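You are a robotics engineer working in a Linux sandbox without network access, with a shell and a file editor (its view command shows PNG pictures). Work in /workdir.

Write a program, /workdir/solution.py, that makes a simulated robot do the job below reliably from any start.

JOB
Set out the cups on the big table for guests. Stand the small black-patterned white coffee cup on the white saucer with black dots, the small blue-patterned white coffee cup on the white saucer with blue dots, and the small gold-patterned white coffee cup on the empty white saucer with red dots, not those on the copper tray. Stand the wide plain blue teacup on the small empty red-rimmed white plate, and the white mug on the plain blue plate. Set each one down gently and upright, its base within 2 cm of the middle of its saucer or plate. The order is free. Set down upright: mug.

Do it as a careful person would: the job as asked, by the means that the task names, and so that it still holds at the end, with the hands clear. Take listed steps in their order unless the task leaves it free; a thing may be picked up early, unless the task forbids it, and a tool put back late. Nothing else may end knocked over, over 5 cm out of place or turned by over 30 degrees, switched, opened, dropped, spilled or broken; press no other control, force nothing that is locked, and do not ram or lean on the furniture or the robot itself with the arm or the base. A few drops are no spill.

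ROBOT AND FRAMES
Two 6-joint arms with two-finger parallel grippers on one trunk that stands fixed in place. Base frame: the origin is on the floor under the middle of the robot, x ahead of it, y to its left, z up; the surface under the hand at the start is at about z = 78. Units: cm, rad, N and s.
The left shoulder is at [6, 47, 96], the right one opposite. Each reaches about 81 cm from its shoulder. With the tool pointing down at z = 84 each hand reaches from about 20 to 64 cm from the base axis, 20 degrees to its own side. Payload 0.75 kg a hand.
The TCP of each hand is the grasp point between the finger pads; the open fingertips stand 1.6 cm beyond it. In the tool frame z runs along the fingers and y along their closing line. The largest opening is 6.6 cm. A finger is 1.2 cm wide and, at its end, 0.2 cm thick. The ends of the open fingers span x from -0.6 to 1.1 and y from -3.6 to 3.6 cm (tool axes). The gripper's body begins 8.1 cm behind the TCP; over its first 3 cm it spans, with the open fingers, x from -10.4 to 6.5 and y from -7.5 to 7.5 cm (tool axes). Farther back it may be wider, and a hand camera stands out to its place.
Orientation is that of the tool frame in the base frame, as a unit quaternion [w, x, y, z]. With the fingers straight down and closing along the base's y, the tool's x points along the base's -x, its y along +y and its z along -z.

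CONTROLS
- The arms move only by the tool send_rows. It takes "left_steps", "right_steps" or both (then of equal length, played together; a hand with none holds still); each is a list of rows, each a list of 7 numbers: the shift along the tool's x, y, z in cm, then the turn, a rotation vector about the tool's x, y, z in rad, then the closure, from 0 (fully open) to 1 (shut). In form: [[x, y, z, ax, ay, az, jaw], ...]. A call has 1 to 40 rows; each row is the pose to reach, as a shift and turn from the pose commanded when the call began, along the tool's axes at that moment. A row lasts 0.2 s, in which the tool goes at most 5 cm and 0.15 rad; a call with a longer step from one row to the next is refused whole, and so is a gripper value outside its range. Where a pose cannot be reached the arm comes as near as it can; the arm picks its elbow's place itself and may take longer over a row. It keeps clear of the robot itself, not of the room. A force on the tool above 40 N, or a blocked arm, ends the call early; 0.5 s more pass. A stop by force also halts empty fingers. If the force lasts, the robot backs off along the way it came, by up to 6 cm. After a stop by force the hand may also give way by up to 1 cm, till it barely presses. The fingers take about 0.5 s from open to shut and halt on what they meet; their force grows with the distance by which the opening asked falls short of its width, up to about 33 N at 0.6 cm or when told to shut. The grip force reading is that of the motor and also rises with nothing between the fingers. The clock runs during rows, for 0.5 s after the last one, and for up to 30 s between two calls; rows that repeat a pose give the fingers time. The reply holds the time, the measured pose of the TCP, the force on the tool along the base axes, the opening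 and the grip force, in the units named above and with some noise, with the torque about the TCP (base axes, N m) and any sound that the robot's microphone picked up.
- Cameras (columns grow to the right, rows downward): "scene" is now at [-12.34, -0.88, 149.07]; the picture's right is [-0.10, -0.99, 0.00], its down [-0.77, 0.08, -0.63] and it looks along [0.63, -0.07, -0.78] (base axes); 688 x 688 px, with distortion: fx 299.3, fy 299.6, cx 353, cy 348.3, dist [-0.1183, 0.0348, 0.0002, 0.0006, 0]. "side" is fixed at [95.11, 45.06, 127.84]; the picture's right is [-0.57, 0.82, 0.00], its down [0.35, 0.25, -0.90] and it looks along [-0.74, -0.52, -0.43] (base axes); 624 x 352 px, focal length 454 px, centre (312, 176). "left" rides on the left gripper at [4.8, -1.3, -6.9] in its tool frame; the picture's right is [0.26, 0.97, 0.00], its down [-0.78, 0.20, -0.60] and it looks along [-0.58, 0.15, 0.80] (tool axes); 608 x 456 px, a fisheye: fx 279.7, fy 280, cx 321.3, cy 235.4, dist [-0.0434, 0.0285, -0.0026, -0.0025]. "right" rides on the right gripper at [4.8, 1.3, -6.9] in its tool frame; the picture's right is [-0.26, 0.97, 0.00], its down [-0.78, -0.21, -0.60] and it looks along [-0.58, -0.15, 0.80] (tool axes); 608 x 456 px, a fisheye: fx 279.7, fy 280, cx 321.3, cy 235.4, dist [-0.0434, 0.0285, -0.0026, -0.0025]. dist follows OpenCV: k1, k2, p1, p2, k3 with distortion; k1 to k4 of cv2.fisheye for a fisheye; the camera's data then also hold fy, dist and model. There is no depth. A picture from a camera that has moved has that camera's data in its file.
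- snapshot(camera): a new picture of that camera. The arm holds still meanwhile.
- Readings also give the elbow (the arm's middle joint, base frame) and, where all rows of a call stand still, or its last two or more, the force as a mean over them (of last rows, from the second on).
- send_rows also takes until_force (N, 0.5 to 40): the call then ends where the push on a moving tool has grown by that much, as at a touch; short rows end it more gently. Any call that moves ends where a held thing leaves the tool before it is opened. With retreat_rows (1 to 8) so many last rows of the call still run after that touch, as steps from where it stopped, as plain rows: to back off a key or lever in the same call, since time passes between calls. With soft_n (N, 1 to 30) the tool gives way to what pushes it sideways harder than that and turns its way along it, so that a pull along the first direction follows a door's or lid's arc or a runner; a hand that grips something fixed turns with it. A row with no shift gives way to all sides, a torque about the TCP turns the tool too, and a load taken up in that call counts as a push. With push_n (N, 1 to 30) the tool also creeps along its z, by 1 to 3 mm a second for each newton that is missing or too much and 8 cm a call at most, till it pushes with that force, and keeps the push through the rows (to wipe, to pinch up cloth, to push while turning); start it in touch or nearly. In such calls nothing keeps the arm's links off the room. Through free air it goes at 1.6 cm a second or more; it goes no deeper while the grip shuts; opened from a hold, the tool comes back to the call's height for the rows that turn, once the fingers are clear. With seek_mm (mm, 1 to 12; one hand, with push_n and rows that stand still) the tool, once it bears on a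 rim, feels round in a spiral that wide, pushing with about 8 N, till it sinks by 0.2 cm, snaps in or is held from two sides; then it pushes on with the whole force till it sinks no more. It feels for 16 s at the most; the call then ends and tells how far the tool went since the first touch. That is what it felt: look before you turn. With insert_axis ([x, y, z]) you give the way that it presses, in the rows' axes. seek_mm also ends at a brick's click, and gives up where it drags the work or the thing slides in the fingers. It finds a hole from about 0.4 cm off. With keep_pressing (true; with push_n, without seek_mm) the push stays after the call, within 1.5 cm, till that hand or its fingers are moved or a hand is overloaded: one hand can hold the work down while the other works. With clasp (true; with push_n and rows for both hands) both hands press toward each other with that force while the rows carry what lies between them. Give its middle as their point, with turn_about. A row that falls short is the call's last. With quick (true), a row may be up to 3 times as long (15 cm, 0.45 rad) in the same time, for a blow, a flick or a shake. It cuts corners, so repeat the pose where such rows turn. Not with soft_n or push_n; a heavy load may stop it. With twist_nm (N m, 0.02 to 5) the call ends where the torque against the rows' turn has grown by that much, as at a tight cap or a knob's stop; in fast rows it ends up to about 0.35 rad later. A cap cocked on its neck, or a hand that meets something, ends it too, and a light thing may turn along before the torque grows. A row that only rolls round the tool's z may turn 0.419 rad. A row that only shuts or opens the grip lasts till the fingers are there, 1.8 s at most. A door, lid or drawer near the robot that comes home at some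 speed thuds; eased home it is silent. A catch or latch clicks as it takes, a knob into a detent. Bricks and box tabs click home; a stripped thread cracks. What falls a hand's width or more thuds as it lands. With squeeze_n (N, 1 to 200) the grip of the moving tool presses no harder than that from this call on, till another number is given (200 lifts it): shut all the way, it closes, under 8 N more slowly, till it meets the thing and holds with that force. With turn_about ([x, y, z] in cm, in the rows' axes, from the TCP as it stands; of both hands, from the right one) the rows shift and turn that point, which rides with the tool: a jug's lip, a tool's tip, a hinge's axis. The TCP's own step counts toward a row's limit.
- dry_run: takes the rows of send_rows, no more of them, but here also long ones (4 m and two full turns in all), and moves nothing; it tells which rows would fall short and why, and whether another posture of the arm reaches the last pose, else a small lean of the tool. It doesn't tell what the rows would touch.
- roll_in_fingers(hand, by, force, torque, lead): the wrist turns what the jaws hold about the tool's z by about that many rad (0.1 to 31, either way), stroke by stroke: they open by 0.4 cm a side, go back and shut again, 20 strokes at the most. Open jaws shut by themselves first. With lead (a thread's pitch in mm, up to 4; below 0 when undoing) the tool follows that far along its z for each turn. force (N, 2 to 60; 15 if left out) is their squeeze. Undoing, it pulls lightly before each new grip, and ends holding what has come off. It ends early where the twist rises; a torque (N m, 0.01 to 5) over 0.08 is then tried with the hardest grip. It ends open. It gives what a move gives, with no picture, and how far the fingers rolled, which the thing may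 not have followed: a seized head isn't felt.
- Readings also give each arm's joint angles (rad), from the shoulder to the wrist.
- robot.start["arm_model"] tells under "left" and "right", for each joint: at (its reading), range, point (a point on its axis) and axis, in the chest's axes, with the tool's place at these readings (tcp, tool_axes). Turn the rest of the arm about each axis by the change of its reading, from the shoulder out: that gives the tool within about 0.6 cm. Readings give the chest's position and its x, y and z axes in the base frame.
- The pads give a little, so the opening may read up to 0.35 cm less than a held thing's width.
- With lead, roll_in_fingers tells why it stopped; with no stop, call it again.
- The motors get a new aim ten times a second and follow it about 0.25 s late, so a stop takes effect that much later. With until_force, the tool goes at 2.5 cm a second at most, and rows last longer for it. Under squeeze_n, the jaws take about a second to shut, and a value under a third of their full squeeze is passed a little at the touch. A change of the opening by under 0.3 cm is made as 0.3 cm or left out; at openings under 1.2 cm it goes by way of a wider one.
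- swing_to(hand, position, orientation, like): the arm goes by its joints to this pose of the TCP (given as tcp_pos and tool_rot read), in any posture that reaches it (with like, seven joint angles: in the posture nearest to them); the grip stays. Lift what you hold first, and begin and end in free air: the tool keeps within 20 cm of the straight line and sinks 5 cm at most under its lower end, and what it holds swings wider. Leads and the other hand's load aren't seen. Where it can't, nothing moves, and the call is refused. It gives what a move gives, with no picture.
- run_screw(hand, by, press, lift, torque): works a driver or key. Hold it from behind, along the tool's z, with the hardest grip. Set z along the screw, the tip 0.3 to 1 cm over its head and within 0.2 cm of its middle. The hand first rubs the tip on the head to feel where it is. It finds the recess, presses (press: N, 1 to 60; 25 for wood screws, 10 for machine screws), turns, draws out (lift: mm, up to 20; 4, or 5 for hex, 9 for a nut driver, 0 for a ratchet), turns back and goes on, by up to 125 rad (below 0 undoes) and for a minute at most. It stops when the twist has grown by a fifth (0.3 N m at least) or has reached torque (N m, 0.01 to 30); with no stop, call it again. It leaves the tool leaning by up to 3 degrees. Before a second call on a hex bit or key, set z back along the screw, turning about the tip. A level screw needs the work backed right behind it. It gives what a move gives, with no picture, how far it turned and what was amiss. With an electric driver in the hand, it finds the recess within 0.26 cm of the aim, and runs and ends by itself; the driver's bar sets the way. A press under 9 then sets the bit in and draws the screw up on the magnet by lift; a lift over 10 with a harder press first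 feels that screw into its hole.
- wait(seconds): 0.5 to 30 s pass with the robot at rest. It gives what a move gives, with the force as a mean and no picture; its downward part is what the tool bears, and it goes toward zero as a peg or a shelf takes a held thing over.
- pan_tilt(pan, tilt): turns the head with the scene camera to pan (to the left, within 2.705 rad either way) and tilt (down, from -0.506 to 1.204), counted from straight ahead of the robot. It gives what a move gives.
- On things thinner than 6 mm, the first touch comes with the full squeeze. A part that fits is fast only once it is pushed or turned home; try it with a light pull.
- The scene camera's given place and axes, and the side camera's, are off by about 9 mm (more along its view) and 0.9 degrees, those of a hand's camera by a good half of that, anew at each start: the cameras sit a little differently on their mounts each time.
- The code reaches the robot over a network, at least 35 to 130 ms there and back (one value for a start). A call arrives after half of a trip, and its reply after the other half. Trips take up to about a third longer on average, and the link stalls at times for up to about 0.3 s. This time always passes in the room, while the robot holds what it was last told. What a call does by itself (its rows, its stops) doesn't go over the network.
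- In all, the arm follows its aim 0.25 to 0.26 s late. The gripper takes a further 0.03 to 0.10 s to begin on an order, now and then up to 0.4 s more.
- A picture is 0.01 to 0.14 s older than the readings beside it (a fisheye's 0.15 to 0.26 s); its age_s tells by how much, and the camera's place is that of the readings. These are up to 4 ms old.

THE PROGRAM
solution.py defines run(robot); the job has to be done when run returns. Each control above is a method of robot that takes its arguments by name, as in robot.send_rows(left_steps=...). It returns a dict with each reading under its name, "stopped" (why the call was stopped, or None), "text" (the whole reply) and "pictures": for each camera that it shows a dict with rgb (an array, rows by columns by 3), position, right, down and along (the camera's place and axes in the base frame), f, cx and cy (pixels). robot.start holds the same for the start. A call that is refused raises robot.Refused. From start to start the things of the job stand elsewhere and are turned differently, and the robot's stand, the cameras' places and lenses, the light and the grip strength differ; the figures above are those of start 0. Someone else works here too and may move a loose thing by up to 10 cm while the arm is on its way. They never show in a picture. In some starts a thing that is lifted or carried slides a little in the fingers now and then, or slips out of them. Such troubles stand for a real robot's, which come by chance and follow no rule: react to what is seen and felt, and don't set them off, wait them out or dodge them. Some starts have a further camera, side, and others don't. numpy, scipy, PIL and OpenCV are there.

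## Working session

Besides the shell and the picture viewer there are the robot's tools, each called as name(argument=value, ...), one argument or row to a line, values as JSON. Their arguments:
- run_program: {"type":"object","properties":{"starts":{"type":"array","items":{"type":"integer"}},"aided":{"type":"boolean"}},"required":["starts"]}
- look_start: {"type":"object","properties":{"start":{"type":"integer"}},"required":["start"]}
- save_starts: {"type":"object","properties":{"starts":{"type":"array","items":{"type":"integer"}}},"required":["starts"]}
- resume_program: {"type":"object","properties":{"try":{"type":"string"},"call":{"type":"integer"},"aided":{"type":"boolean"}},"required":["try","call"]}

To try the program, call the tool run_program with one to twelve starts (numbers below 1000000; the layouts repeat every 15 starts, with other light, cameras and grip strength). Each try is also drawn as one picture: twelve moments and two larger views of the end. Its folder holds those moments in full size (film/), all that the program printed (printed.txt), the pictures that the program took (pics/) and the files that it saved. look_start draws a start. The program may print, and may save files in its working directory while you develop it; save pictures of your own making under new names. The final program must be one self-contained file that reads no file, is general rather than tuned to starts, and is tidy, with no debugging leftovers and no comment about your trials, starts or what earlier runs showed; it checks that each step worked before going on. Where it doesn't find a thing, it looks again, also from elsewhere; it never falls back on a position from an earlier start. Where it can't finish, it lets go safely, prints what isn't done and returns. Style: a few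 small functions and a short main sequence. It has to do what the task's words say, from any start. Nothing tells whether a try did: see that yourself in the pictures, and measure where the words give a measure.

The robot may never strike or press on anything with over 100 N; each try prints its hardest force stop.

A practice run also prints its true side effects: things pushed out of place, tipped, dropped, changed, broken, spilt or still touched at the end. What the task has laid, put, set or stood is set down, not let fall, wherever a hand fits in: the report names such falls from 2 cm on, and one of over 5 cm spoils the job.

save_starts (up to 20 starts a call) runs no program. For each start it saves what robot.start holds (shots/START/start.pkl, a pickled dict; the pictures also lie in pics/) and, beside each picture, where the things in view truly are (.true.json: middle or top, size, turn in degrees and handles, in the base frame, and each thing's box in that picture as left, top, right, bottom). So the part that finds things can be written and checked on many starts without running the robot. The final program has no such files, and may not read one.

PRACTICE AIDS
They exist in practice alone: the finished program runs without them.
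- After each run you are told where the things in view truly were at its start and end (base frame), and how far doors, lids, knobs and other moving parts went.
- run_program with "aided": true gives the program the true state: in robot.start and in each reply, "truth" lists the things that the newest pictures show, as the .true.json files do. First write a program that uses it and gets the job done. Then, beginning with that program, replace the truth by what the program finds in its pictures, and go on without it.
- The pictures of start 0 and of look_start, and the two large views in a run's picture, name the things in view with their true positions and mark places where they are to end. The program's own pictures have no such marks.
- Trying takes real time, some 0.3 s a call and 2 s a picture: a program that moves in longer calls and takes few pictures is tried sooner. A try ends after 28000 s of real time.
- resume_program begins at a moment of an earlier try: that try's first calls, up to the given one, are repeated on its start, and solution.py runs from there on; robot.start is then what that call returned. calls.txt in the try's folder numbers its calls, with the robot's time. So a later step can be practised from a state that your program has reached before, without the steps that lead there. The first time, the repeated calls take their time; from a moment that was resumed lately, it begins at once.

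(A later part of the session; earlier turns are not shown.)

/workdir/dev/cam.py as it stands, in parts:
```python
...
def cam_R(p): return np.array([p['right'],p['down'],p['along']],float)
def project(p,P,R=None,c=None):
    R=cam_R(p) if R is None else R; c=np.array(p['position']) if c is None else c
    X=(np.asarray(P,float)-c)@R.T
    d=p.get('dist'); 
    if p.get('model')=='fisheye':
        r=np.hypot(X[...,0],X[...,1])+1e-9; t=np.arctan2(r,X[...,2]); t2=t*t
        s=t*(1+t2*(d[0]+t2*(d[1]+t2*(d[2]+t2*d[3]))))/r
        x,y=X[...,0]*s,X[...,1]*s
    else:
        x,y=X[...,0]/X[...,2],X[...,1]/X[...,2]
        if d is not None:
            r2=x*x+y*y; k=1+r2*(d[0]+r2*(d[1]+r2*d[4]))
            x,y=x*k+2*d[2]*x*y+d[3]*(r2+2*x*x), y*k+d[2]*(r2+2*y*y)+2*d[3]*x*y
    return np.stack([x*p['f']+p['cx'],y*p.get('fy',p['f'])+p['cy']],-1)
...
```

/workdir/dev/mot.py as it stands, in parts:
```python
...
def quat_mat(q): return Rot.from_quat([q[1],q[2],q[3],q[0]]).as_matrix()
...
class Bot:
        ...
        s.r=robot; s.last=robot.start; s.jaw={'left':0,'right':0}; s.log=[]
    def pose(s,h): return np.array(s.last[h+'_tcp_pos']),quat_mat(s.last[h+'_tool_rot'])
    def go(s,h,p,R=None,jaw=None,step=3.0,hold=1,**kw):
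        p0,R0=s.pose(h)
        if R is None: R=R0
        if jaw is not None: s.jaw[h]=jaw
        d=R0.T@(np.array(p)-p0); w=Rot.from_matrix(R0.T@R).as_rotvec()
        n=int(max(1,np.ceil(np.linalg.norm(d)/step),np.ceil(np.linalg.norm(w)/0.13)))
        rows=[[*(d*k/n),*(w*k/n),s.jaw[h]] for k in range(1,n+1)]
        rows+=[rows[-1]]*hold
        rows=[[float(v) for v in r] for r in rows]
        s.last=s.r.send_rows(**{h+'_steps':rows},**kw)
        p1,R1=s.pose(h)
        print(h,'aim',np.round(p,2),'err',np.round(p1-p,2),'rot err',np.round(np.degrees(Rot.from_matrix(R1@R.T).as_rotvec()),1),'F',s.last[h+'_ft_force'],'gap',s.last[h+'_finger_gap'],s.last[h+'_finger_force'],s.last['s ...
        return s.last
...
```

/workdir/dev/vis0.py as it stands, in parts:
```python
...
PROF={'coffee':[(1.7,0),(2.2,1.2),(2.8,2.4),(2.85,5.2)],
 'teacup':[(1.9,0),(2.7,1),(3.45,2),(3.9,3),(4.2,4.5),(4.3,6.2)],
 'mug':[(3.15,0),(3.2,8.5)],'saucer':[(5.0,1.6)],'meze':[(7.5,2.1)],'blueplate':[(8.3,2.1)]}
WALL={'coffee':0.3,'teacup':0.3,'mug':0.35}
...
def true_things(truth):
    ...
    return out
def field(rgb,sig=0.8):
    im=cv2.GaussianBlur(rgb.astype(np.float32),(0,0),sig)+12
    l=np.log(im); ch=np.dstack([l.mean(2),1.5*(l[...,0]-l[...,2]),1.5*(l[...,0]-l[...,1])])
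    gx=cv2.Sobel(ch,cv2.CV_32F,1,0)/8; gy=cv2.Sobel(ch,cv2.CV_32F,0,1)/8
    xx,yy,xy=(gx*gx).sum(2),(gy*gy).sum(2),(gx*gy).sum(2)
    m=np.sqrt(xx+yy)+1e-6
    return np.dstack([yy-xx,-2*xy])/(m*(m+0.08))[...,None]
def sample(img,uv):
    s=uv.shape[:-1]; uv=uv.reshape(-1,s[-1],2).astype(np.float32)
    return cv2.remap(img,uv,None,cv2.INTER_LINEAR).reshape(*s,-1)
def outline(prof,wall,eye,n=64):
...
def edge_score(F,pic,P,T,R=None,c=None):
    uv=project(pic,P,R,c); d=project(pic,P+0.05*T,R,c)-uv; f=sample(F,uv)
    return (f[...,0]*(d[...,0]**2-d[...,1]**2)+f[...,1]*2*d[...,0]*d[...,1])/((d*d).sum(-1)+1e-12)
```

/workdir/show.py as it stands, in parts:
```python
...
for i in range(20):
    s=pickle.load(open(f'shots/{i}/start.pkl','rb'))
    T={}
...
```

View /tmp/a.png

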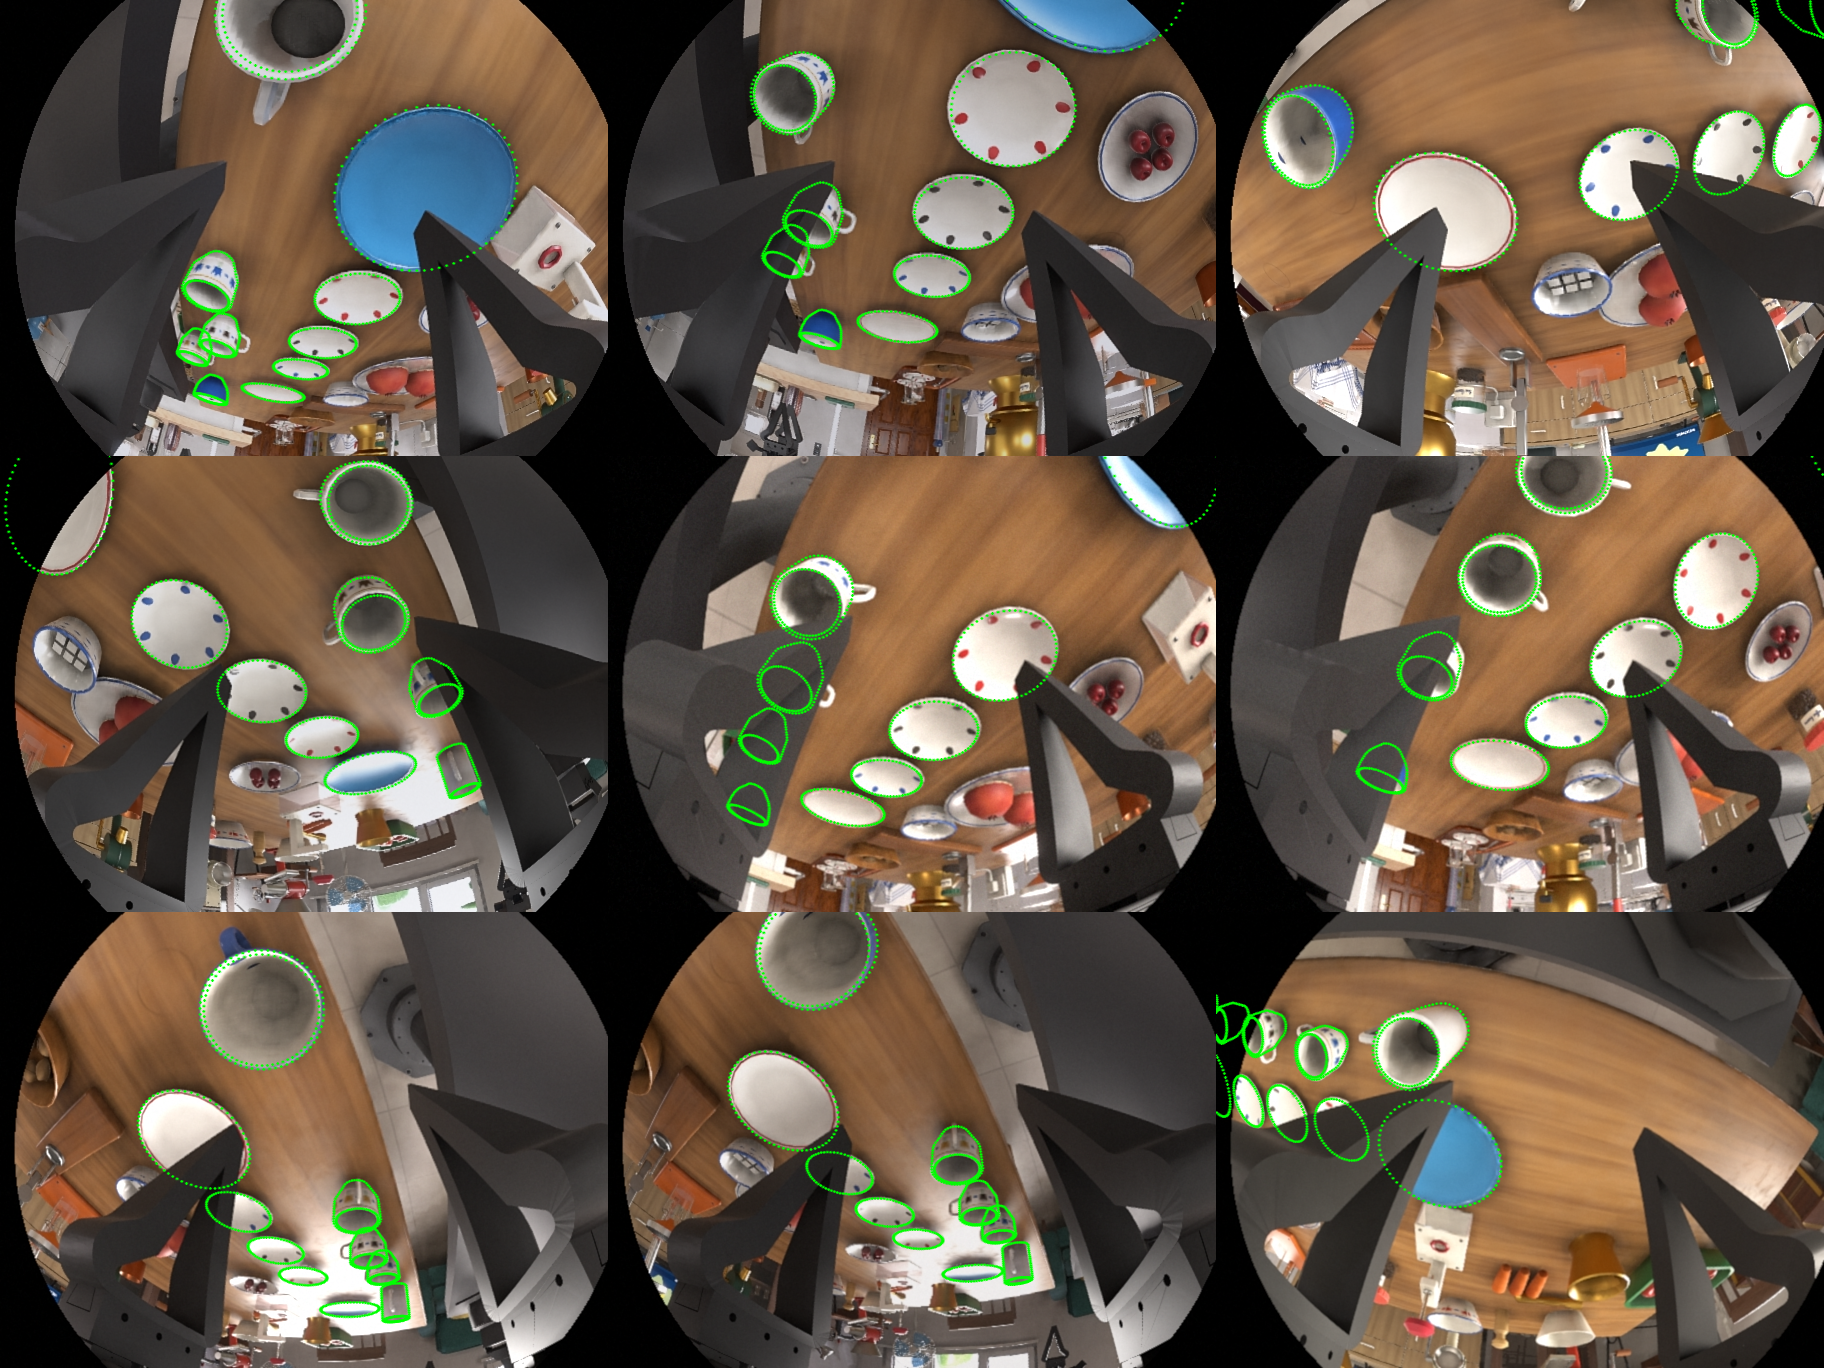

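```bash
cd /workdir; cat > /tmp/a.py <<'E'
import sys; sys.path.insert(0,'dev')
from vis0 import *; import pickle
from scipy.optimize import minimize
res=pickle.load(open('/tmp/calib.pkl','rb'))
np.set_printoptions(precision=2,suppress=True,linewidth=200)
# collect views per kind where well seen
V={}
for st,pic,R,c,TT in res:
    F=field(pic['rgb'])
    for n,(k,cc,_,_) in TT.items():
        p,t=outline(PROF[k],WALL.get(k),c-cc)
        s=edge_score(F,pic,(p+cc)[None],t[None],R,c).mean()
        if s>0.38 and np.linalg.norm(c-cc)<38: V.setdefault(k,[]).append((F,pic,R,c,cc,s))
for k,v in V.items():
    print(k,len(v),np.mean([x[-1] for x in v]))
    prof=np.array(PROF[k],float); wall=WALL.get(k)
    if k=='coffee': prof=np.array([(1.7,0),(2.0,.8),(2.4,1.6),(2.8,2.4),(2.85,3.5),(2.85,5.2)])
    if k=='mug': prof=np.array([(3.1,0),(3.15,1),(3.15,8.5)])
    def tot(prof,wall):
        o=0
        for F,pic,R,c,cc,_ in v[:40]:
            p,t=outline(prof,wall,c-cc); o+=edge_score(F,pic,(p+cc)[None],t[None],R,c).mean()
        return o/len(v[:40])
    for it in range(2):
        for i in range(len(prof)):
            ds=np.arange(-.3,.31,.05); sc=[]
            for d in ds:
                q=prof.copy(); q[i,0]+=d; sc.append(tot(q,None if wall is None else wall+(d if i==len(prof)-1 else 0)))
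            d=ds[np.argmax(sc)]; prof[i,0]+=d
            if wall and i==len(prof)-1: wall+=d
        if wall:
            ws=np.arange(.15,.7,.05); sc=[tot(prof,w) for w in ws]; wall=ws[np.argmax(sc)]
    print(prof.tolist(),wall,tot(prof,wall), np.array(sc))
L=pickle.load(open('runs/003_start0/log.pkl','rb'))
a=cv2.resize(L[0]['pic']['rgb'][140:340,120:520],None,fx=4,fy=4,interpolation=cv2.INTER_CUBIC)
b=cv2.resize(L[1]['pic']['rgb'][140:340,120:520],None,fx=4,fy=4,interpolation=cv2.INTER_CUBIC)
cv2.imwrite('/tmp/a.png',np.clip((np.vstack([a,b])[...,::-1]/255.)**0.6*255,0,255))
E
time python3 /tmp/a.py
```

```text
coffee 85 0.5219127333975436
[[1.65, 0.0], [2.1499999999999995, 0.8], [2.5999999999999996, 1.6], [2.75, 2.4], [2.7, 3.5], [2.9, 5.2]] 0.30000000000000004 0.5633620713212848 [0.56 0.55 0.56 0.56 0.55 0.52 0.48 0.45 0.41 0.39 0.38]
saucer 108 0.5749453884844327
[[5.15, 1.6]] None 0.6724950266591756 [0.37 0.45 0.52 0.59 0.63 0.66 0.67 0.67 0.65 0.61 0.56 0.5  0.43]
blueplate 25 0.6094967335934027
[[8.3, 2.1]] None 0.6094967335934026 [0.49 0.53 0.56 0.59 0.6  0.61 0.61 0.6  0.58 0.55 0.52 0.48 0.44]
mug 13 0.514221351675924
[[3.0, 0.0], [2.8, 1.0], [3.1999999999999997, 8.5]] 0.3500000000000001 0.530692630003485 [0.49 0.47 0.49 0.52 0.53 0.52 0.49 0.46 0.43 0.4  0.38]
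meze 35 0.6684634481977653
[[7.5, 2.1]] None 0.6684634481977654 [0.52 0.52 0.53 0.56 0.61 0.65 0.67 0.66 0.64 0.59 0.51 0.44 0.36]
teacup 18 0.6034385451341117
[[1.8999999999999997, 0.0], [2.7, 1.0], [3.5, 2.0], [3.9, 3.0], [4.15, 4.5], [4.3, 6.2]] 0.15 0.6605096736131668 [0.66 0.64 0.63 0.6  0.57 0.52 0.48 0.45 0.43 0.43 0.43][ WARN:0@6.790] global loadsave.cpp:1063 imwrite_ Unsupported depth image for selected encoder is fallbacked to CV_8U.

real	0m7.132s
user	0m6.559s
sys	0m0.559s
```

View /tmp/a.png

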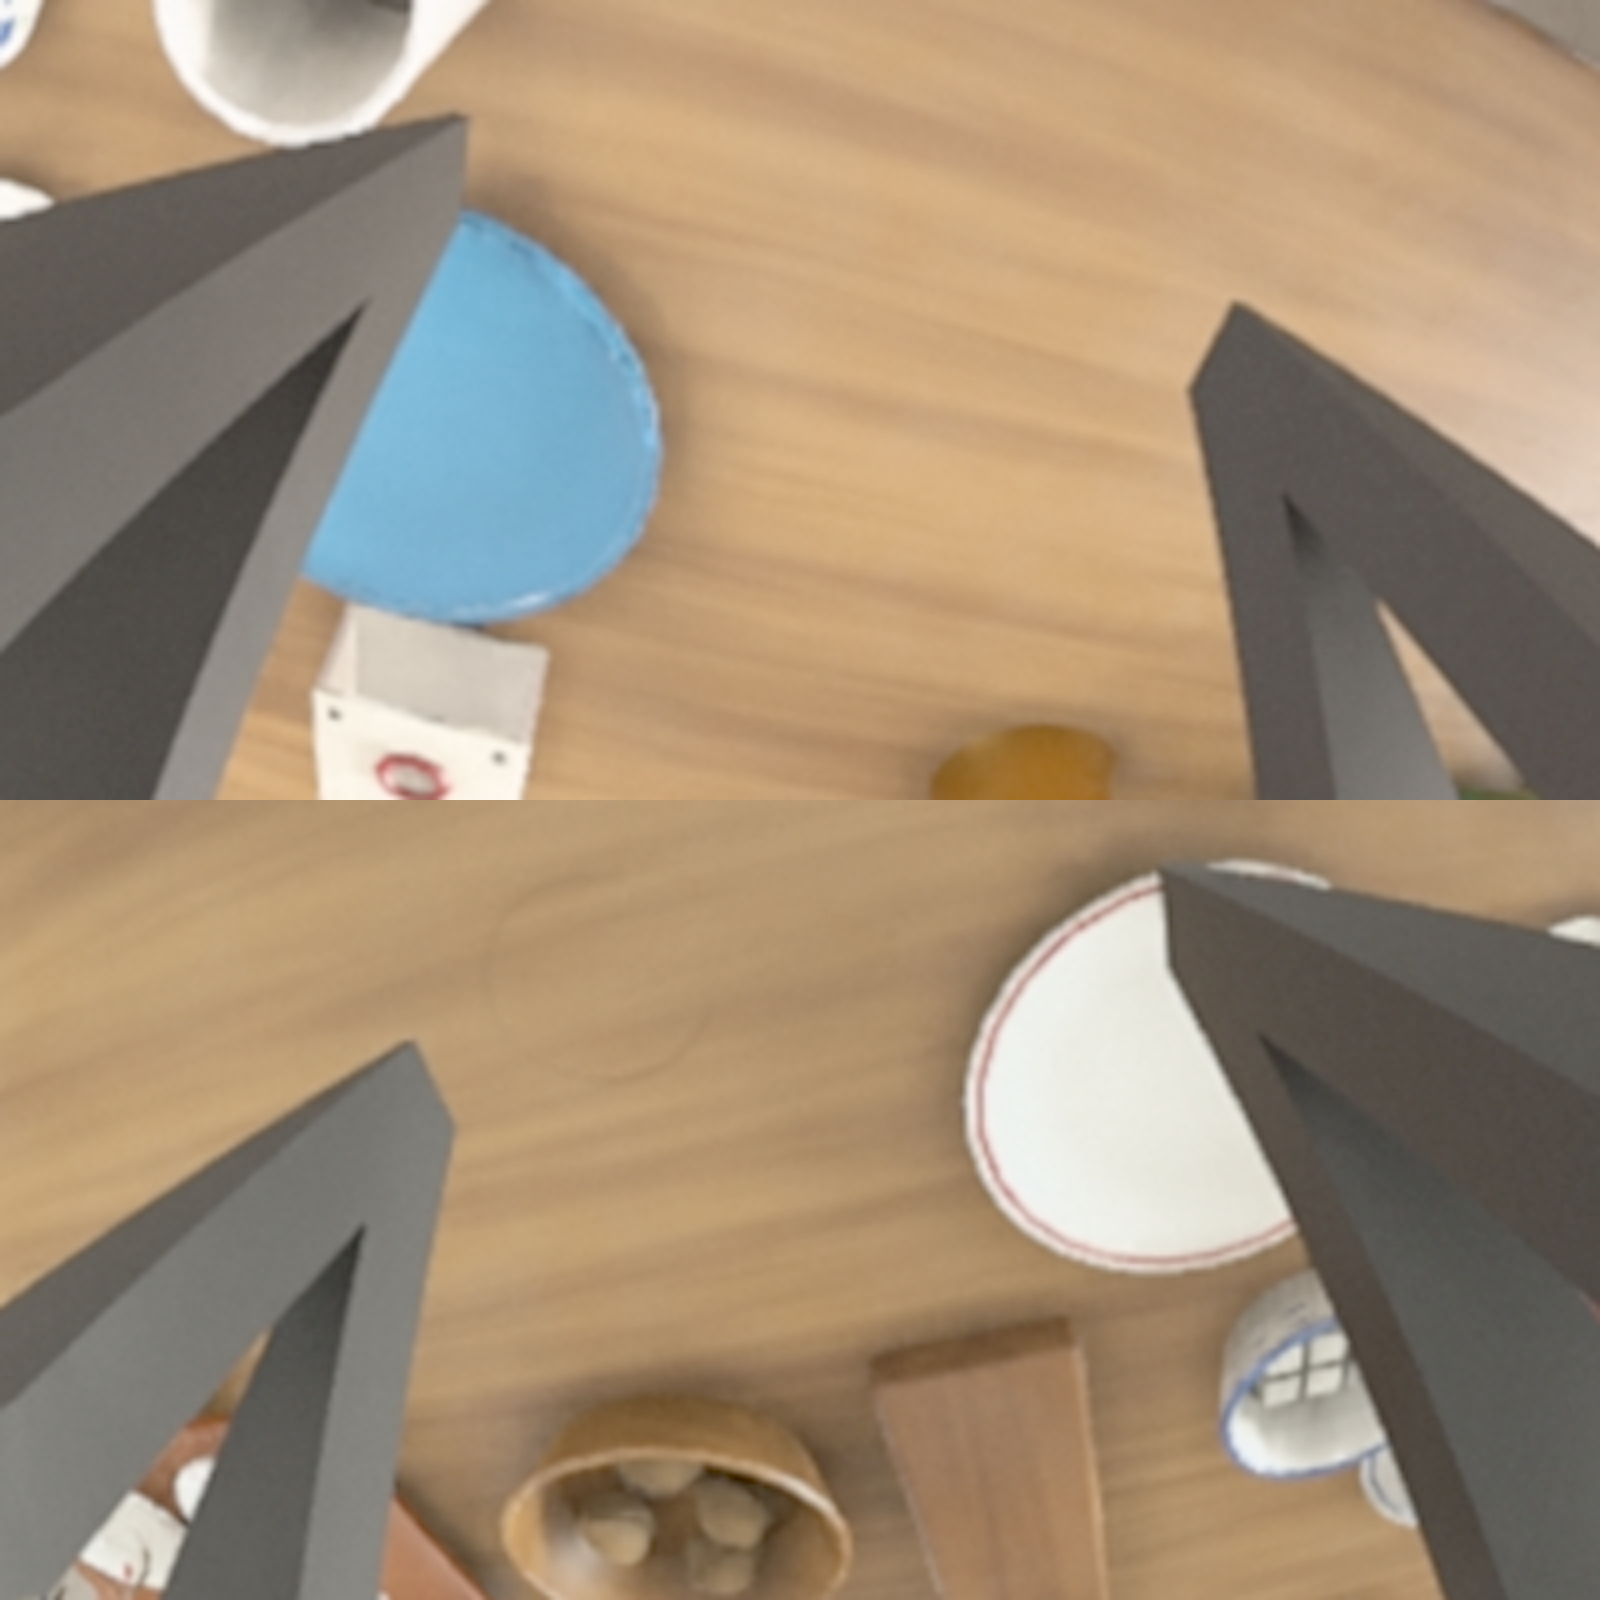

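```bash
cd /workdir; python3 - <<'E'
import re
s=open('dev/vis0.py').read()
a=s.index('def field'); b=s.index('def sample')
s=s[:a]+'''def field(rgb,sig=0.7):
    im=cv2.GaussianBlur(rgb.astype(np.float32),(0,0),sig)
    level=cv2.GaussianBlur(im.mean(2),(0,0),6)+15
    ch=np.dstack([im.mean(2),1.5*(im[...,0]-im[...,2]),1.5*(im[...,0]-im[...,1])])
    gx=cv2.Sobel(ch,cv2.CV_32F,1,0)/8; gy=cv2.Sobel(ch,cv2.CV_32F,0,1)/8
    xx,yy,xy=(gx*gx).sum(2),(gy*gy).sum(2),(gx*gy).sum(2)
    m=np.sqrt(xx+yy)+1e-6
    return np.dstack([yy-xx,-2*xy])/(m*(m+0.1*level))[...,None]
'''+s[b:]
open('dev/vis0.py','w').write(s)
E
sed -i '/^L=pickle/,$d' /tmp/a.py; sed -i 's/s>0.38/s>0.3/' /tmp/a.py; python3 /tmp/a.py
cat > /tmp/f.py <<'E'
import sys; sys.path.insert(0,'dev')
from vis0 import *; from cam import cam_R; from mot import quat_mat; import pickle
np.set_printoptions(precision=2,suppress=True,linewidth=200)
D=[]
for i in range(20):
    s=pickle.load(open(f'shots/{i}/start.pkl','rb'))
    for h in('left','right'):
        pic=s['pictures'][h]; Rt=quat_mat(s[h+'_tool_rot']); c=Rt.T@(pic['position']-s[h+'_tcp_pos']); R=cam_R(pic)@Rt
        F=field(pic['rgb']); D.append([pic,R,c,[cv2.GaussianBlur(F,(0,0),b) for b in(4,2,1,.3)],np.zeros(3),h])
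        if i<3: print(h,c,R.ravel(),pic['f'],pic['cx'],pic['cy'])
def model(m):
    P=[];T=[]
    for s in(-1,1):
        a,b=np.array([m[0],s*3.3,1.6]),np.array([m[1],s*3.3,1.6])
        for p,q,n in((a,b,8),(a,[m[2],s*3.3,-1.4],14),(b+[0,s*m[5],0],[m[3],s*(3.3+m[4]),-1.4],14)):
            t=(np.arange(n)+.5)/n; d=np.array(q)-p; P.append(p+t[:,None]*d); T.append(np.tile(d/np.linalg.norm(d),(n,1)))
    return np.vstack(P),np.vstack(T)
m=np.array([-.6,.6,-.6,1.3,1.0,0.1])
rng=np.random.default_rng(0)
def cem(f,x0,sd,n=300):
    mu=x0;C=np.diag(np.array(sd)**2.)
    for it in range(12):
        x=rng.multivariate_normal(mu,C,n); s=f(x,it//3); el=x[np.argsort(-s)[:n//10]]; C=.7*(el-mu).T@(el-mu)/len(el)+.3*C; mu=el.mean(0)
    return mu,s.max()
for rep in range(3):
    P,T=model(m); S=[]
    for d in D:
        d[4],s=cem(lambda x,l:edge_score(d[3][l],d[0],P[None]-x[:,None],T[None],d[1],d[2]).mean(1),np.zeros(3),[.3,.3,.3]); S.append(s)
    O=np.array([d[4] for d in D]); print('mean',O.mean(0),'sd',O.std(0),np.mean(S),np.min(S))
    def f(x,l):
        M=[model(v) for v in x]; P=np.array([a for a,b in M]);T=np.array([b for a,b in M])
        return np.mean([edge_score(d[3][l],d[0],P-d[4],T,d[1],d[2]).mean(1) for d in D],0)
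    m,s=cem(f,m,[.05,.05,.3,.3,.3,.05],100); print(m,s)
print(O[:16])
ims=[]
P,T=model(m)
for d in D[:12]:
    im=d[0]['rgb'].copy()
    for uv in project(d[0],P-d[4],d[1],d[2]): cv2.circle(im,tuple(np.int32(uv*8)),7,(0,255,0),-1,cv2.LINE_AA,3)
    ims.append(im[130:360,100:520])
cv2.imwrite('/tmp/a.png',np.vstack([np.hstack(ims[i*4:i*4+4]) for i in range(3)])[...,::-1])
E
python3 /tmp/f.py
```

```text
coffee 97 0.45809062941351847
[[1.65, 0.0], [1.8499999999999999, 0.8], [2.55, 1.6], [2.75, 2.4], [2.8, 3.5], [2.85, 5.2]] 0.25 0.5104903956558553 [0.5  0.51 0.51 0.49 0.46 0.42 0.38 0.36 0.34 0.33 0.32]
saucer 116 0.5185483711507355
[[5.1, 1.6]] None 0.5842533175898903 [0.27 0.34 0.41 0.48 0.54 0.57 0.58 0.58 0.56 0.53 0.48 0.43 0.38]
blueplate 25 0.5763174121955394
[[8.25, 2.1]] None 0.5775100915392753 [0.42 0.45 0.48 0.51 0.55 0.57 0.58 0.58 0.56 0.54 0.51 0.48 0.44]
mug 13 0.4586930043075053
[[3.0, 0.0], [2.8999999999999995, 1.0], [3.1999999999999997, 8.5]] 0.3500000000000001 0.47379168262406357 [0.45 0.43 0.44 0.47 0.47 0.45 0.42 0.39 0.36 0.34 0.33]
teacup 25 0.5012184295628883
[[1.8999999999999997, 0.0], [2.7, 1.0], [3.5, 2.0], [3.9, 3.0], [4.15, 4.5], [4.3, 6.2]] 0.15 0.5593874453250841 [0.56 0.55 0.53 0.5  0.46 0.42 0.39 0.37 0.36 0.36 0.35]
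meze 37 0.5751964881833848
[[7.5, 2.1]] None 0.5751964881833848 [0.47 0.48 0.49 0.52 0.55 0.57 0.58 0.55 0.5  0.44 0.37 0.31 0.25]
left [ 4.76 -1.21 -6.96] [ 0.25  0.97 -0.   -0.78  0.2  -0.6  -0.58  0.15  0.8 ] 279.7 321.3 235.4
right [ 4.77  1.34 -7.07] [-0.26  0.97 -0.   -0.77 -0.21 -0.6  -0.58 -0.15  0.8 ] 279.7 321.3 235.4
left [ 4.71 -1.24 -6.98] [ 0.26  0.97 -0.   -0.78  0.21 -0.6  -0.58  0.15  0.8 ] 279.7 321.3 235.4
right [ 4.73  1.3  -7.09] [-0.25  0.97  0.   -0.78 -0.2  -0.6  -0.58 -0.15  0.8 ] 279.7 321.3 235.4
left [ 4.82 -1.33 -6.98] [ 0.26  0.97 -0.   -0.78  0.2  -0.6  -0.58  0.15  0.8 ] 279.7 321.3 235.4
right [ 4.83  1.21 -7.04] [-0.26  0.97  0.   -0.78 -0.21 -0.6  -0.58 -0.15  0.8 ] 279.7 321.3 235.4
mean [-0.2   0.02  0.01] sd [0.41 0.33 0.54] 0.5991149035824674 0.4596067174719198
[-0.4   0.54 -0.92  1.23  1.28  0.21] 0.6664292065264796
mean [-0.21  0.01  0.04] sd [0.41 0.33 0.54] 0.6873624262390082 0.544928613858996
[-0.4   0.5  -0.93  1.24  1.25  0.34] 0.6855681514845282
mean [-0.21  0.01  0.05] sd [0.41 0.33 0.53] 0.6882092118730412 0.5417683889751957
[-0.4   0.5  -0.94  1.24  1.25  0.34] 0.688219364086672
[[-0.38 -0.35  0.73]
 [-0.58 -0.06  0.29]
 [-0.38 -0.63  0.61]
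 [ 0.25  0.24 -0.37]
 [-0.91  0.11  0.83]
 [-1.04 -0.13 -0.07]
 [-0.68  0.04  0.9 ]
 [-0.61  0.02  0.73]
 [-0.14  0.06 -0.8 ]
 [ 0.25  0.12 -0.27]
 [-0.25 -0.12  0.22]
 [ 0.07 -0.81  0.52]
 [ 0.08 -0.14 -0.71]
 [-0.47  0.05 -0.95]
 [-0.18 -0.29 -0.38]
 [ 0.21  0.01 -0.12]]
```

View /tmp/a.png

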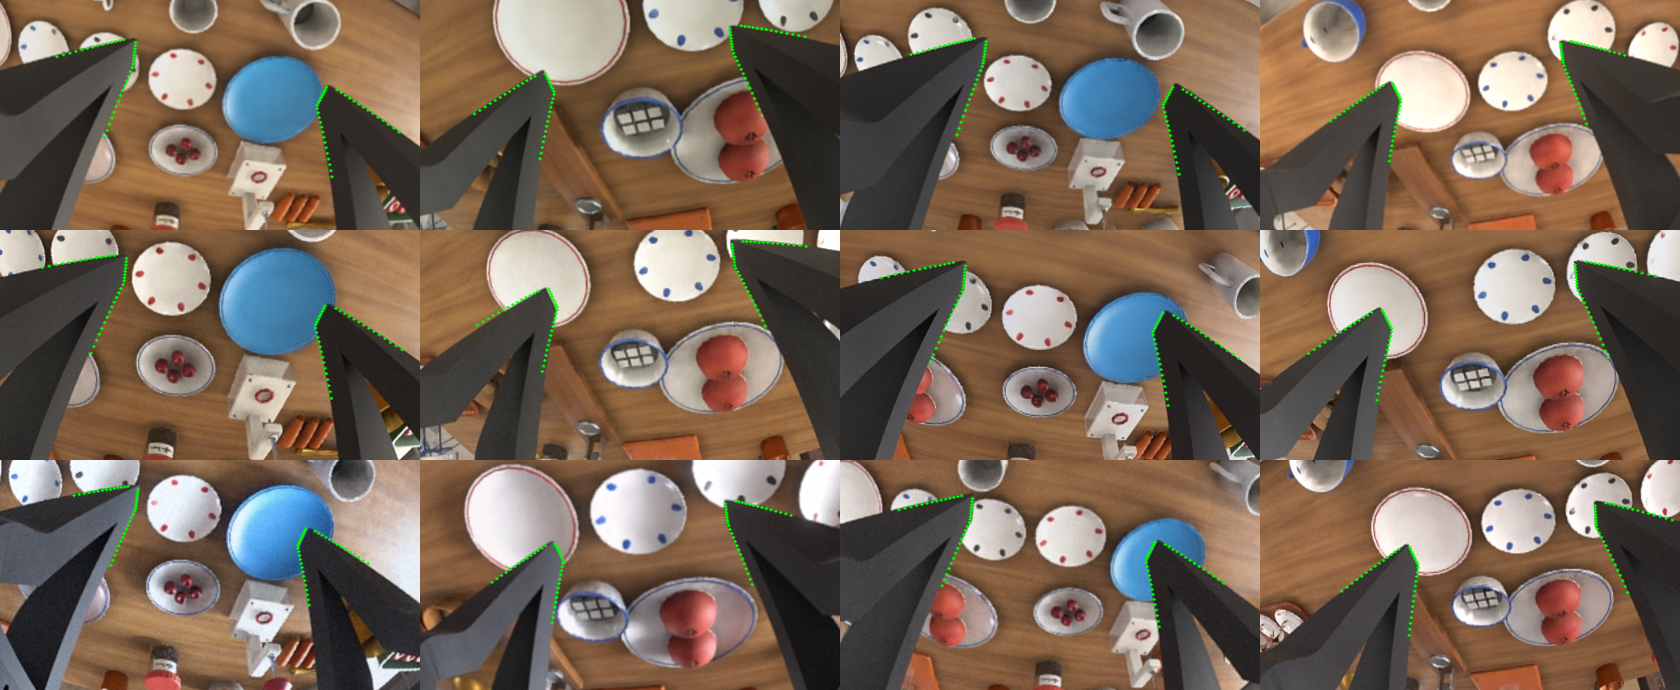

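save_starts(
  starts=[20,21,22,23,24,25,26,27,28,29,30,31,32,33,34,35,36,37,38,39],
)

```text
shots/20: start.pkl, pics/000_scene.true.json, pics/000_right.true.json, pics/000_left.true.json, pics/000_side.true.json
shots/21: start.pkl, pics/000_scene.true.json, pics/000_right.true.json, pics/000_left.true.json, pics/000_side.true.json
shots/22: start.pkl, pics/000_scene.true.json, pics/000_right.true.json, pics/000_left.true.json, pics/000_side.true.json
shots/23: start.pkl, pics/000_scene.true.json, pics/000_right.true.json, pics/000_left.true.json, pics/000_side.true.json
shots/24: start.pkl, pics/000_scene.true.json, pics/000_right.true.json, pics/000_left.true.json, pics/000_side.true.json
shots/25: start.pkl, pics/000_scene.true.json, pics/000_right.true.json, pics/000_left.true.json, pics/000_side.true.json
shots/26: start.pkl, pics/000_scene.true.json, pics/000_right.true.json, pics/000_left.true.json, pics/000_side.true.json
shots/27: start.pkl, pics/000_scene.true.json, pics/000_right.true.json, pics/000_left.true.json, pics/000_side.true.json
shots/28: start.pkl, pics/000_scene.true.json, pics/000_right.true.json, pics/000_left.true.json, pics/000_side.true.json
shots/29: start.pkl, pics/000_scene.true.json, pics/000_right.true.json, pics/000_left.true.json, pics/000_side.true.json
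shots/30: start.pkl, pics/000_scene.true.json, pics/000_right.true.json, pics/000_left.true.json, pics/000_side.true.json
shots/31: start.pkl, pics/000_scene.true.json, pics/000_right.true.json, pics/000_left.true.json, pics/000_side.true.json
shots/32: start.pkl, pics/000_scene.true.json, pics/000_right.true.json, pics/000_left.true.json, pics/000_side.true.json
shots/33: start.pkl, pics/000_scene.true.json, pics/000_right.true.json, pics/000_left.true.json, pics/000_side.true.json
shots/34: start.pkl, pics/000_scene.true.json, pics/000_right.true.json, pics/000_left.true.json, pics/000_side.true.json
shots/35: start.pkl, pics/000_scene.true.json, pics/000_right.true.json, pics/000_left.true.json, pics/000_side.true.json
shots/36: start.pkl, pics/000_scene.true.json, pics/000_right.true.json, pics/000_left.true.json, pics/000_side.true.json
shots/37: start.pkl, pics/000_scene.true.json, pics/000_right.true.json, pics/000_left.true.json, pics/000_side.true.json
shots/38: start.pkl, pics/000_scene.true.json, pics/000_right.true.json, pics/000_left.true.json, pics/000_side.true.json
shots/39: start.pkl, pics/000_scene.true.json, pics/000_right.true.json, pics/000_left.true.json, pics/000_side.true.json
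```

save_starts(
  starts=[40,41,42,43,44,45,46,47,48,49,50,51,52,53,54,55,56,57,58,59],
)

```text
shots/40: start.pkl, pics/000_scene.true.json, pics/000_right.true.json, pics/000_left.true.json, pics/000_side.true.json
shots/41: start.pkl, pics/000_scene.true.json, pics/000_right.true.json, pics/000_left.true.json, pics/000_side.true.json
shots/42: start.pkl, pics/000_scene.true.json, pics/000_right.true.json, pics/000_left.true.json, pics/000_side.true.json
shots/43: start.pkl, pics/000_scene.true.json, pics/000_right.true.json, pics/000_left.true.json, pics/000_side.true.json
shots/44: start.pkl, pics/000_scene.true.json, pics/000_right.true.json, pics/000_left.true.json, pics/000_side.true.json
shots/45: start.pkl, pics/000_scene.true.json, pics/000_right.true.json, pics/000_left.true.json, pics/000_side.true.json
shots/46: start.pkl, pics/000_scene.true.json, pics/000_right.true.json, pics/000_left.true.json, pics/000_side.true.json
shots/47: start.pkl, pics/000_scene.true.json, pics/000_right.true.json, pics/000_left.true.json, pics/000_side.true.json
shots/48: start.pkl, pics/000_scene.true.json, pics/000_right.true.json, pics/000_left.true.json, pics/000_side.true.json
shots/49: start.pkl, pics/000_scene.true.json, pics/000_right.true.json, pics/000_left.true.json, pics/000_side.true.json
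shots/50: start.pkl, pics/000_scene.true.json, pics/000_right.true.json, pics/000_left.true.json, pics/000_side.true.json
shots/51: start.pkl, pics/000_scene.true.json, pics/000_right.true.json, pics/000_left.true.json, pics/000_side.true.json
shots/52: start.pkl, pics/000_scene.true.json, pics/000_right.true.json, pics/000_left.true.json, pics/000_side.true.json
shots/53: start.pkl, pics/000_scene.true.json, pics/000_right.true.json, pics/000_left.true.json, pics/000_side.true.json
shots/54: start.pkl, pics/000_scene.true.json, pics/000_right.true.json, pics/000_left.true.json, pics/000_side.true.json
shots/55: start.pkl, pics/000_scene.true.json, pics/000_right.true.json, pics/000_left.true.json, pics/000_side.true.json
shots/56: start.pkl, pics/000_scene.true.json, pics/000_right.true.json, pics/000_left.true.json, pics/000_side.true.json
shots/57: start.pkl, pics/000_scene.true.json, pics/000_right.true.json, pics/000_left.true.json, pics/000_side.true.json
shots/58: start.pkl, pics/000_scene.true.json, pics/000_right.true.json, pics/000_left.true.json, pics/000_side.true.json
shots/59: start.pkl, pics/000_scene.true.json, pics/000_right.true.json, pics/000_left.true.json, pics/000_side.true.json
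```

```bash
cd /workdir; cat > /tmp/a.py <<'E'
import sys; sys.path.insert(0,'dev')
from vis0 import *; import pickle,json
np.set_printoptions(precision=2,suppress=True,linewidth=200)
ims=[]
for i in range(0,60,2):
    s=pickle.load(open(f'shots/{i}/start.pkl','rb')); pic=s['pictures']['scene']
    TT=true_things(json.load(open(f'shots/{i}/pics/000_scene.true.json'))['things'])
    g=np.stack(np.meshgrid(np.arange(22,50,1.),np.arange(-50,50,1.),[78.]),-1).reshape(1,-1,3)
    im=pic['rgb'].astype(np.float32)
    w=np.median(sample(im,project(pic,g))[0],0)
    ch=lambda c:np.log(np.array([c[0]/c[1],c[2]/c[1]]))
    o=[]
    for n in('meze plate','blue dessert plate'):
        k,c,_,_=TT[n]; a=np.arange(30)[None]; P=c+np.stack([3*np.cos(a),3*np.sin(a),1+0*a],-1)
        v=np.median(sample(im,project(pic,P))[0],0); o+=[v,ch(v)-ch(w)]
    print(i,list(s['pictures']),pic['f'],w,ch(w),*o)
    g=np.stack(np.meshgrid(np.arange(68,12,-.25),np.arange(75,-75,-.25),[79.6],indexing='ij'),-1)[:,:,0]
    ims.append(sample(pic['rgb'],project(pic,g)))
cv2.imwrite('/tmp/a.png',np.vstack([np.hstack(ims[i*3+10:i*3+13]) for i in range(6)])[...,::-1])
E
python3 /tmp/a.py
```

```text
0 ['scene', 'right', 'left', 'side'] 299.3 [121.58  94.87  64.64] [ 0.25 -0.38] [197.03 195.63 186.81] [-0.24  0.34] [ 52.42 111.54 156.24] [-1.    0.72]
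2 ['scene', 'right', 'left', 'side'] 332.9 [130.84  95.68  61.91] [ 0.31 -0.44] [208.6  196.42 176.38] [-0.25  0.33] [ 60.58 119.3  155.37] [-0.99  0.7 ]
4 ['scene', 'right', 'left', 'side'] 393.2 [129.97 101.69  77.01] [ 0.25 -0.28] [202.   202.78 209.7 ] [-0.25  0.31] [ 62.06 140.08 210.08] [-1.06  0.68]
6 ['scene', 'right', 'left', 'side'] 307.3 [100.12  77.    53.69] [ 0.26 -0.36] [171.44 169.19 165.94] [-0.25  0.34] [ 50.55 106.46 155.04] [-1.01  0.74]
8 ['scene', 'right', 'left', 'side'] 387.0 [138.47 104.32  68.61] [ 0.28 -0.42] [204.94 195.83 180.47] [-0.24  0.34] [ 61.19 129.59 174.98] [-1.03  0.72]
10 ['scene', 'right', 'left', 'side'] 327.6 [144.43 110.41  74.86] [ 0.27 -0.39] [222.15 214.24 203.43] [-0.23  0.34] [ 69.51 143.49 192.62] [-0.99  0.68]
12 ['scene', 'right', 'left', 'side'] 346.5 [125.95  97.49  69.97] [ 0.26 -0.33] [191.13 188.27 187.2 ] [-0.24  0.33] [ 49.14 112.28 166.38] [-1.08  0.72]
14 ['scene', 'right', 'left', 'side'] 330.8 [150.32 114.31  82.35] [ 0.27 -0.33] [239.91 235.39 238.02] [-0.25  0.34] [ 75.15 157.81 228.54] [-1.02  0.7 ]
16 ['scene', 'right', 'left', 'side'] 384.9 [116.81  90.33  65.74] [ 0.26 -0.32] [193.31 187.79 181.43] [-0.23  0.28] [ 55.03 116.3  163.81] [-1.01  0.66]
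18 ['scene', 'right', 'left', 'side'] 320.6 [156.95 114.19  70.64] [ 0.32 -0.48] [249.45 232.65 203.55] [-0.25  0.35] [ 79.73 152.68 187.77] [-0.97  0.69]
20 ['scene', 'right', 'left', 'side'] 380.7 [130.98  95.49  63.03] [ 0.32 -0.42] [191.38 179.6  167.46] [-0.25  0.35] [ 58.76 123.52 167.79] [-1.06  0.72]
22 ['scene', 'right', 'left', 'side'] 318.5 [123.35  93.11  61.3 ] [ 0.28 -0.42] [198.78 194.63 181.63] [-0.26  0.35] [ 60.93 128.79 174.25] [-1.03  0.72]
24 ['scene', 'right', 'left', 'side'] 355.4 [128.63  97.62  66.24] [ 0.28 -0.39] [198.82 191.63 180.88] [-0.24  0.33] [ 66.31 134.94 185.18] [-0.99  0.7 ]
26 ['scene', 'right', 'left', 'side'] 295.1 [101.55  75.63  51.6 ] [ 0.29 -0.38] [167.05 159.   151.29] [-0.25  0.33] [ 49.53 105.58 149.23] [-1.05  0.73]
28 ['scene', 'right', 'left', 'side'] 307.4 [140.15 102.25  69.64] [ 0.32 -0.38] [221.53 210.47 203.53] [-0.26  0.35] [ 68.89 136.66 189.25] [-1.    0.71]
30 ['scene', 'right', 'left', 'side'] 374.3 [130.73 111.17  84.36] [ 0.16 -0.28] [190.54 205.23 211.42] [-0.24  0.31] [ 50.92 126.29 191.86] [-1.07  0.69]
32 ['scene', 'right', 'left', 'side'] 335.8 [135.19 102.66  68.81] [ 0.28 -0.4 ] [204.84 200.58 188.43] [-0.25  0.34] [ 60.91 127.73 172.79] [-1.02  0.7 ]
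34 ['scene', 'right', 'left', 'side'] 305.7 [123.5   97.84  68.75] [ 0.23 -0.35] [199.16 200.75 197.01] [-0.24  0.33] [ 54.18 116.36 166.79] [-1.    0.71]
36 ['scene', 'right', 'left', 'side'] 319.6 [130.6   96.75  62.59] [ 0.3  -0.44] [218.21 210.06 193.96] [-0.26  0.36] [ 61.09 124.38 165.82] [-1.01  0.72]
38 ['scene', 'right', 'left', 'side'] 344.7 [118.8   89.73  62.58] [ 0.28 -0.36] [187.91 182.62 176.28] [-0.25  0.32] [ 52.39 109.01 155.29] [-1.01  0.71]
40 ['scene', 'right', 'left', 'side'] 409.1 [121.36  93.74  68.15] [ 0.26 -0.32] [192.82 187.95 184.31] [-0.23  0.3 ] [ 60.55 128.61 181.83] [-1.01  0.67]
42 ['scene', 'right', 'left', 'side'] 354.9 [113.91  89.06  62.93] [ 0.25 -0.35] [182.64 183.23 181.25] [-0.25  0.34] [ 53.58 118.21 169.37] [-1.04  0.71]
44 ['scene', 'right', 'left', 'side'] 380.6 [127.1   91.81  56.22] [ 0.33 -0.49] [207.08 195.77 176.81] [-0.27  0.39] [ 63.04 121.25 154.67] [-0.98  0.73]
46 ['scene', 'right', 'left', 'side'] 313.6 [130.96 101.77  69.97] [ 0.25 -0.37] [215.15 213.25 196.55] [-0.24  0.29] [ 62.89 133.01 176.27] [-1.    0.66]
48 ['scene', 'right', 'left', 'side'] 301.9 [121.31  84.63  53.39] [ 0.36 -0.46] [186.75 167.56 150.2 ] [-0.25  0.35] [ 54.37 105.31 140.43] [-1.02  0.75]
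50 ['scene', 'right', 'left', 'side'] 323.1 [139.28 102.76  66.11] [ 0.3  -0.44] [227.03 215.45 198.89] [-0.25  0.36] [ 66.58 131.91 174.53] [-0.99  0.72]
52 ['scene', 'right', 'left', 'side'] 385.8 [137.05  99.83  65.03] [ 0.32 -0.43] [202.21 190.38 178.17] [-0.26  0.36] [ 58.51 118.52 162.92] [-1.02  0.75]
54 ['scene', 'right', 'left', 'side'] 388.9 [126.9   96.31  66.64] [ 0.28 -0.37] [208.33 202.92 197.12] [-0.25  0.34] [ 59.09 120.86 170.78] [-0.99  0.71]
56 ['scene', 'right', 'left', 'side'] 367.6 [185.03 139.22  92.83] [ 0.28 -0.41] [254.53 253.05 245.28] [-0.28  0.37] [ 87.21 171.56 229.94] [-0.96  0.7 ]
58 ['scene', 'right', 'left', 'side'] 387.5 [137.4   98.75  63.82] [ 0.33 -0.44] [201.78 188.03 172.58] [-0.26  0.35] [ 64.95 123.7  164.79] [-0.97  0.72]
```

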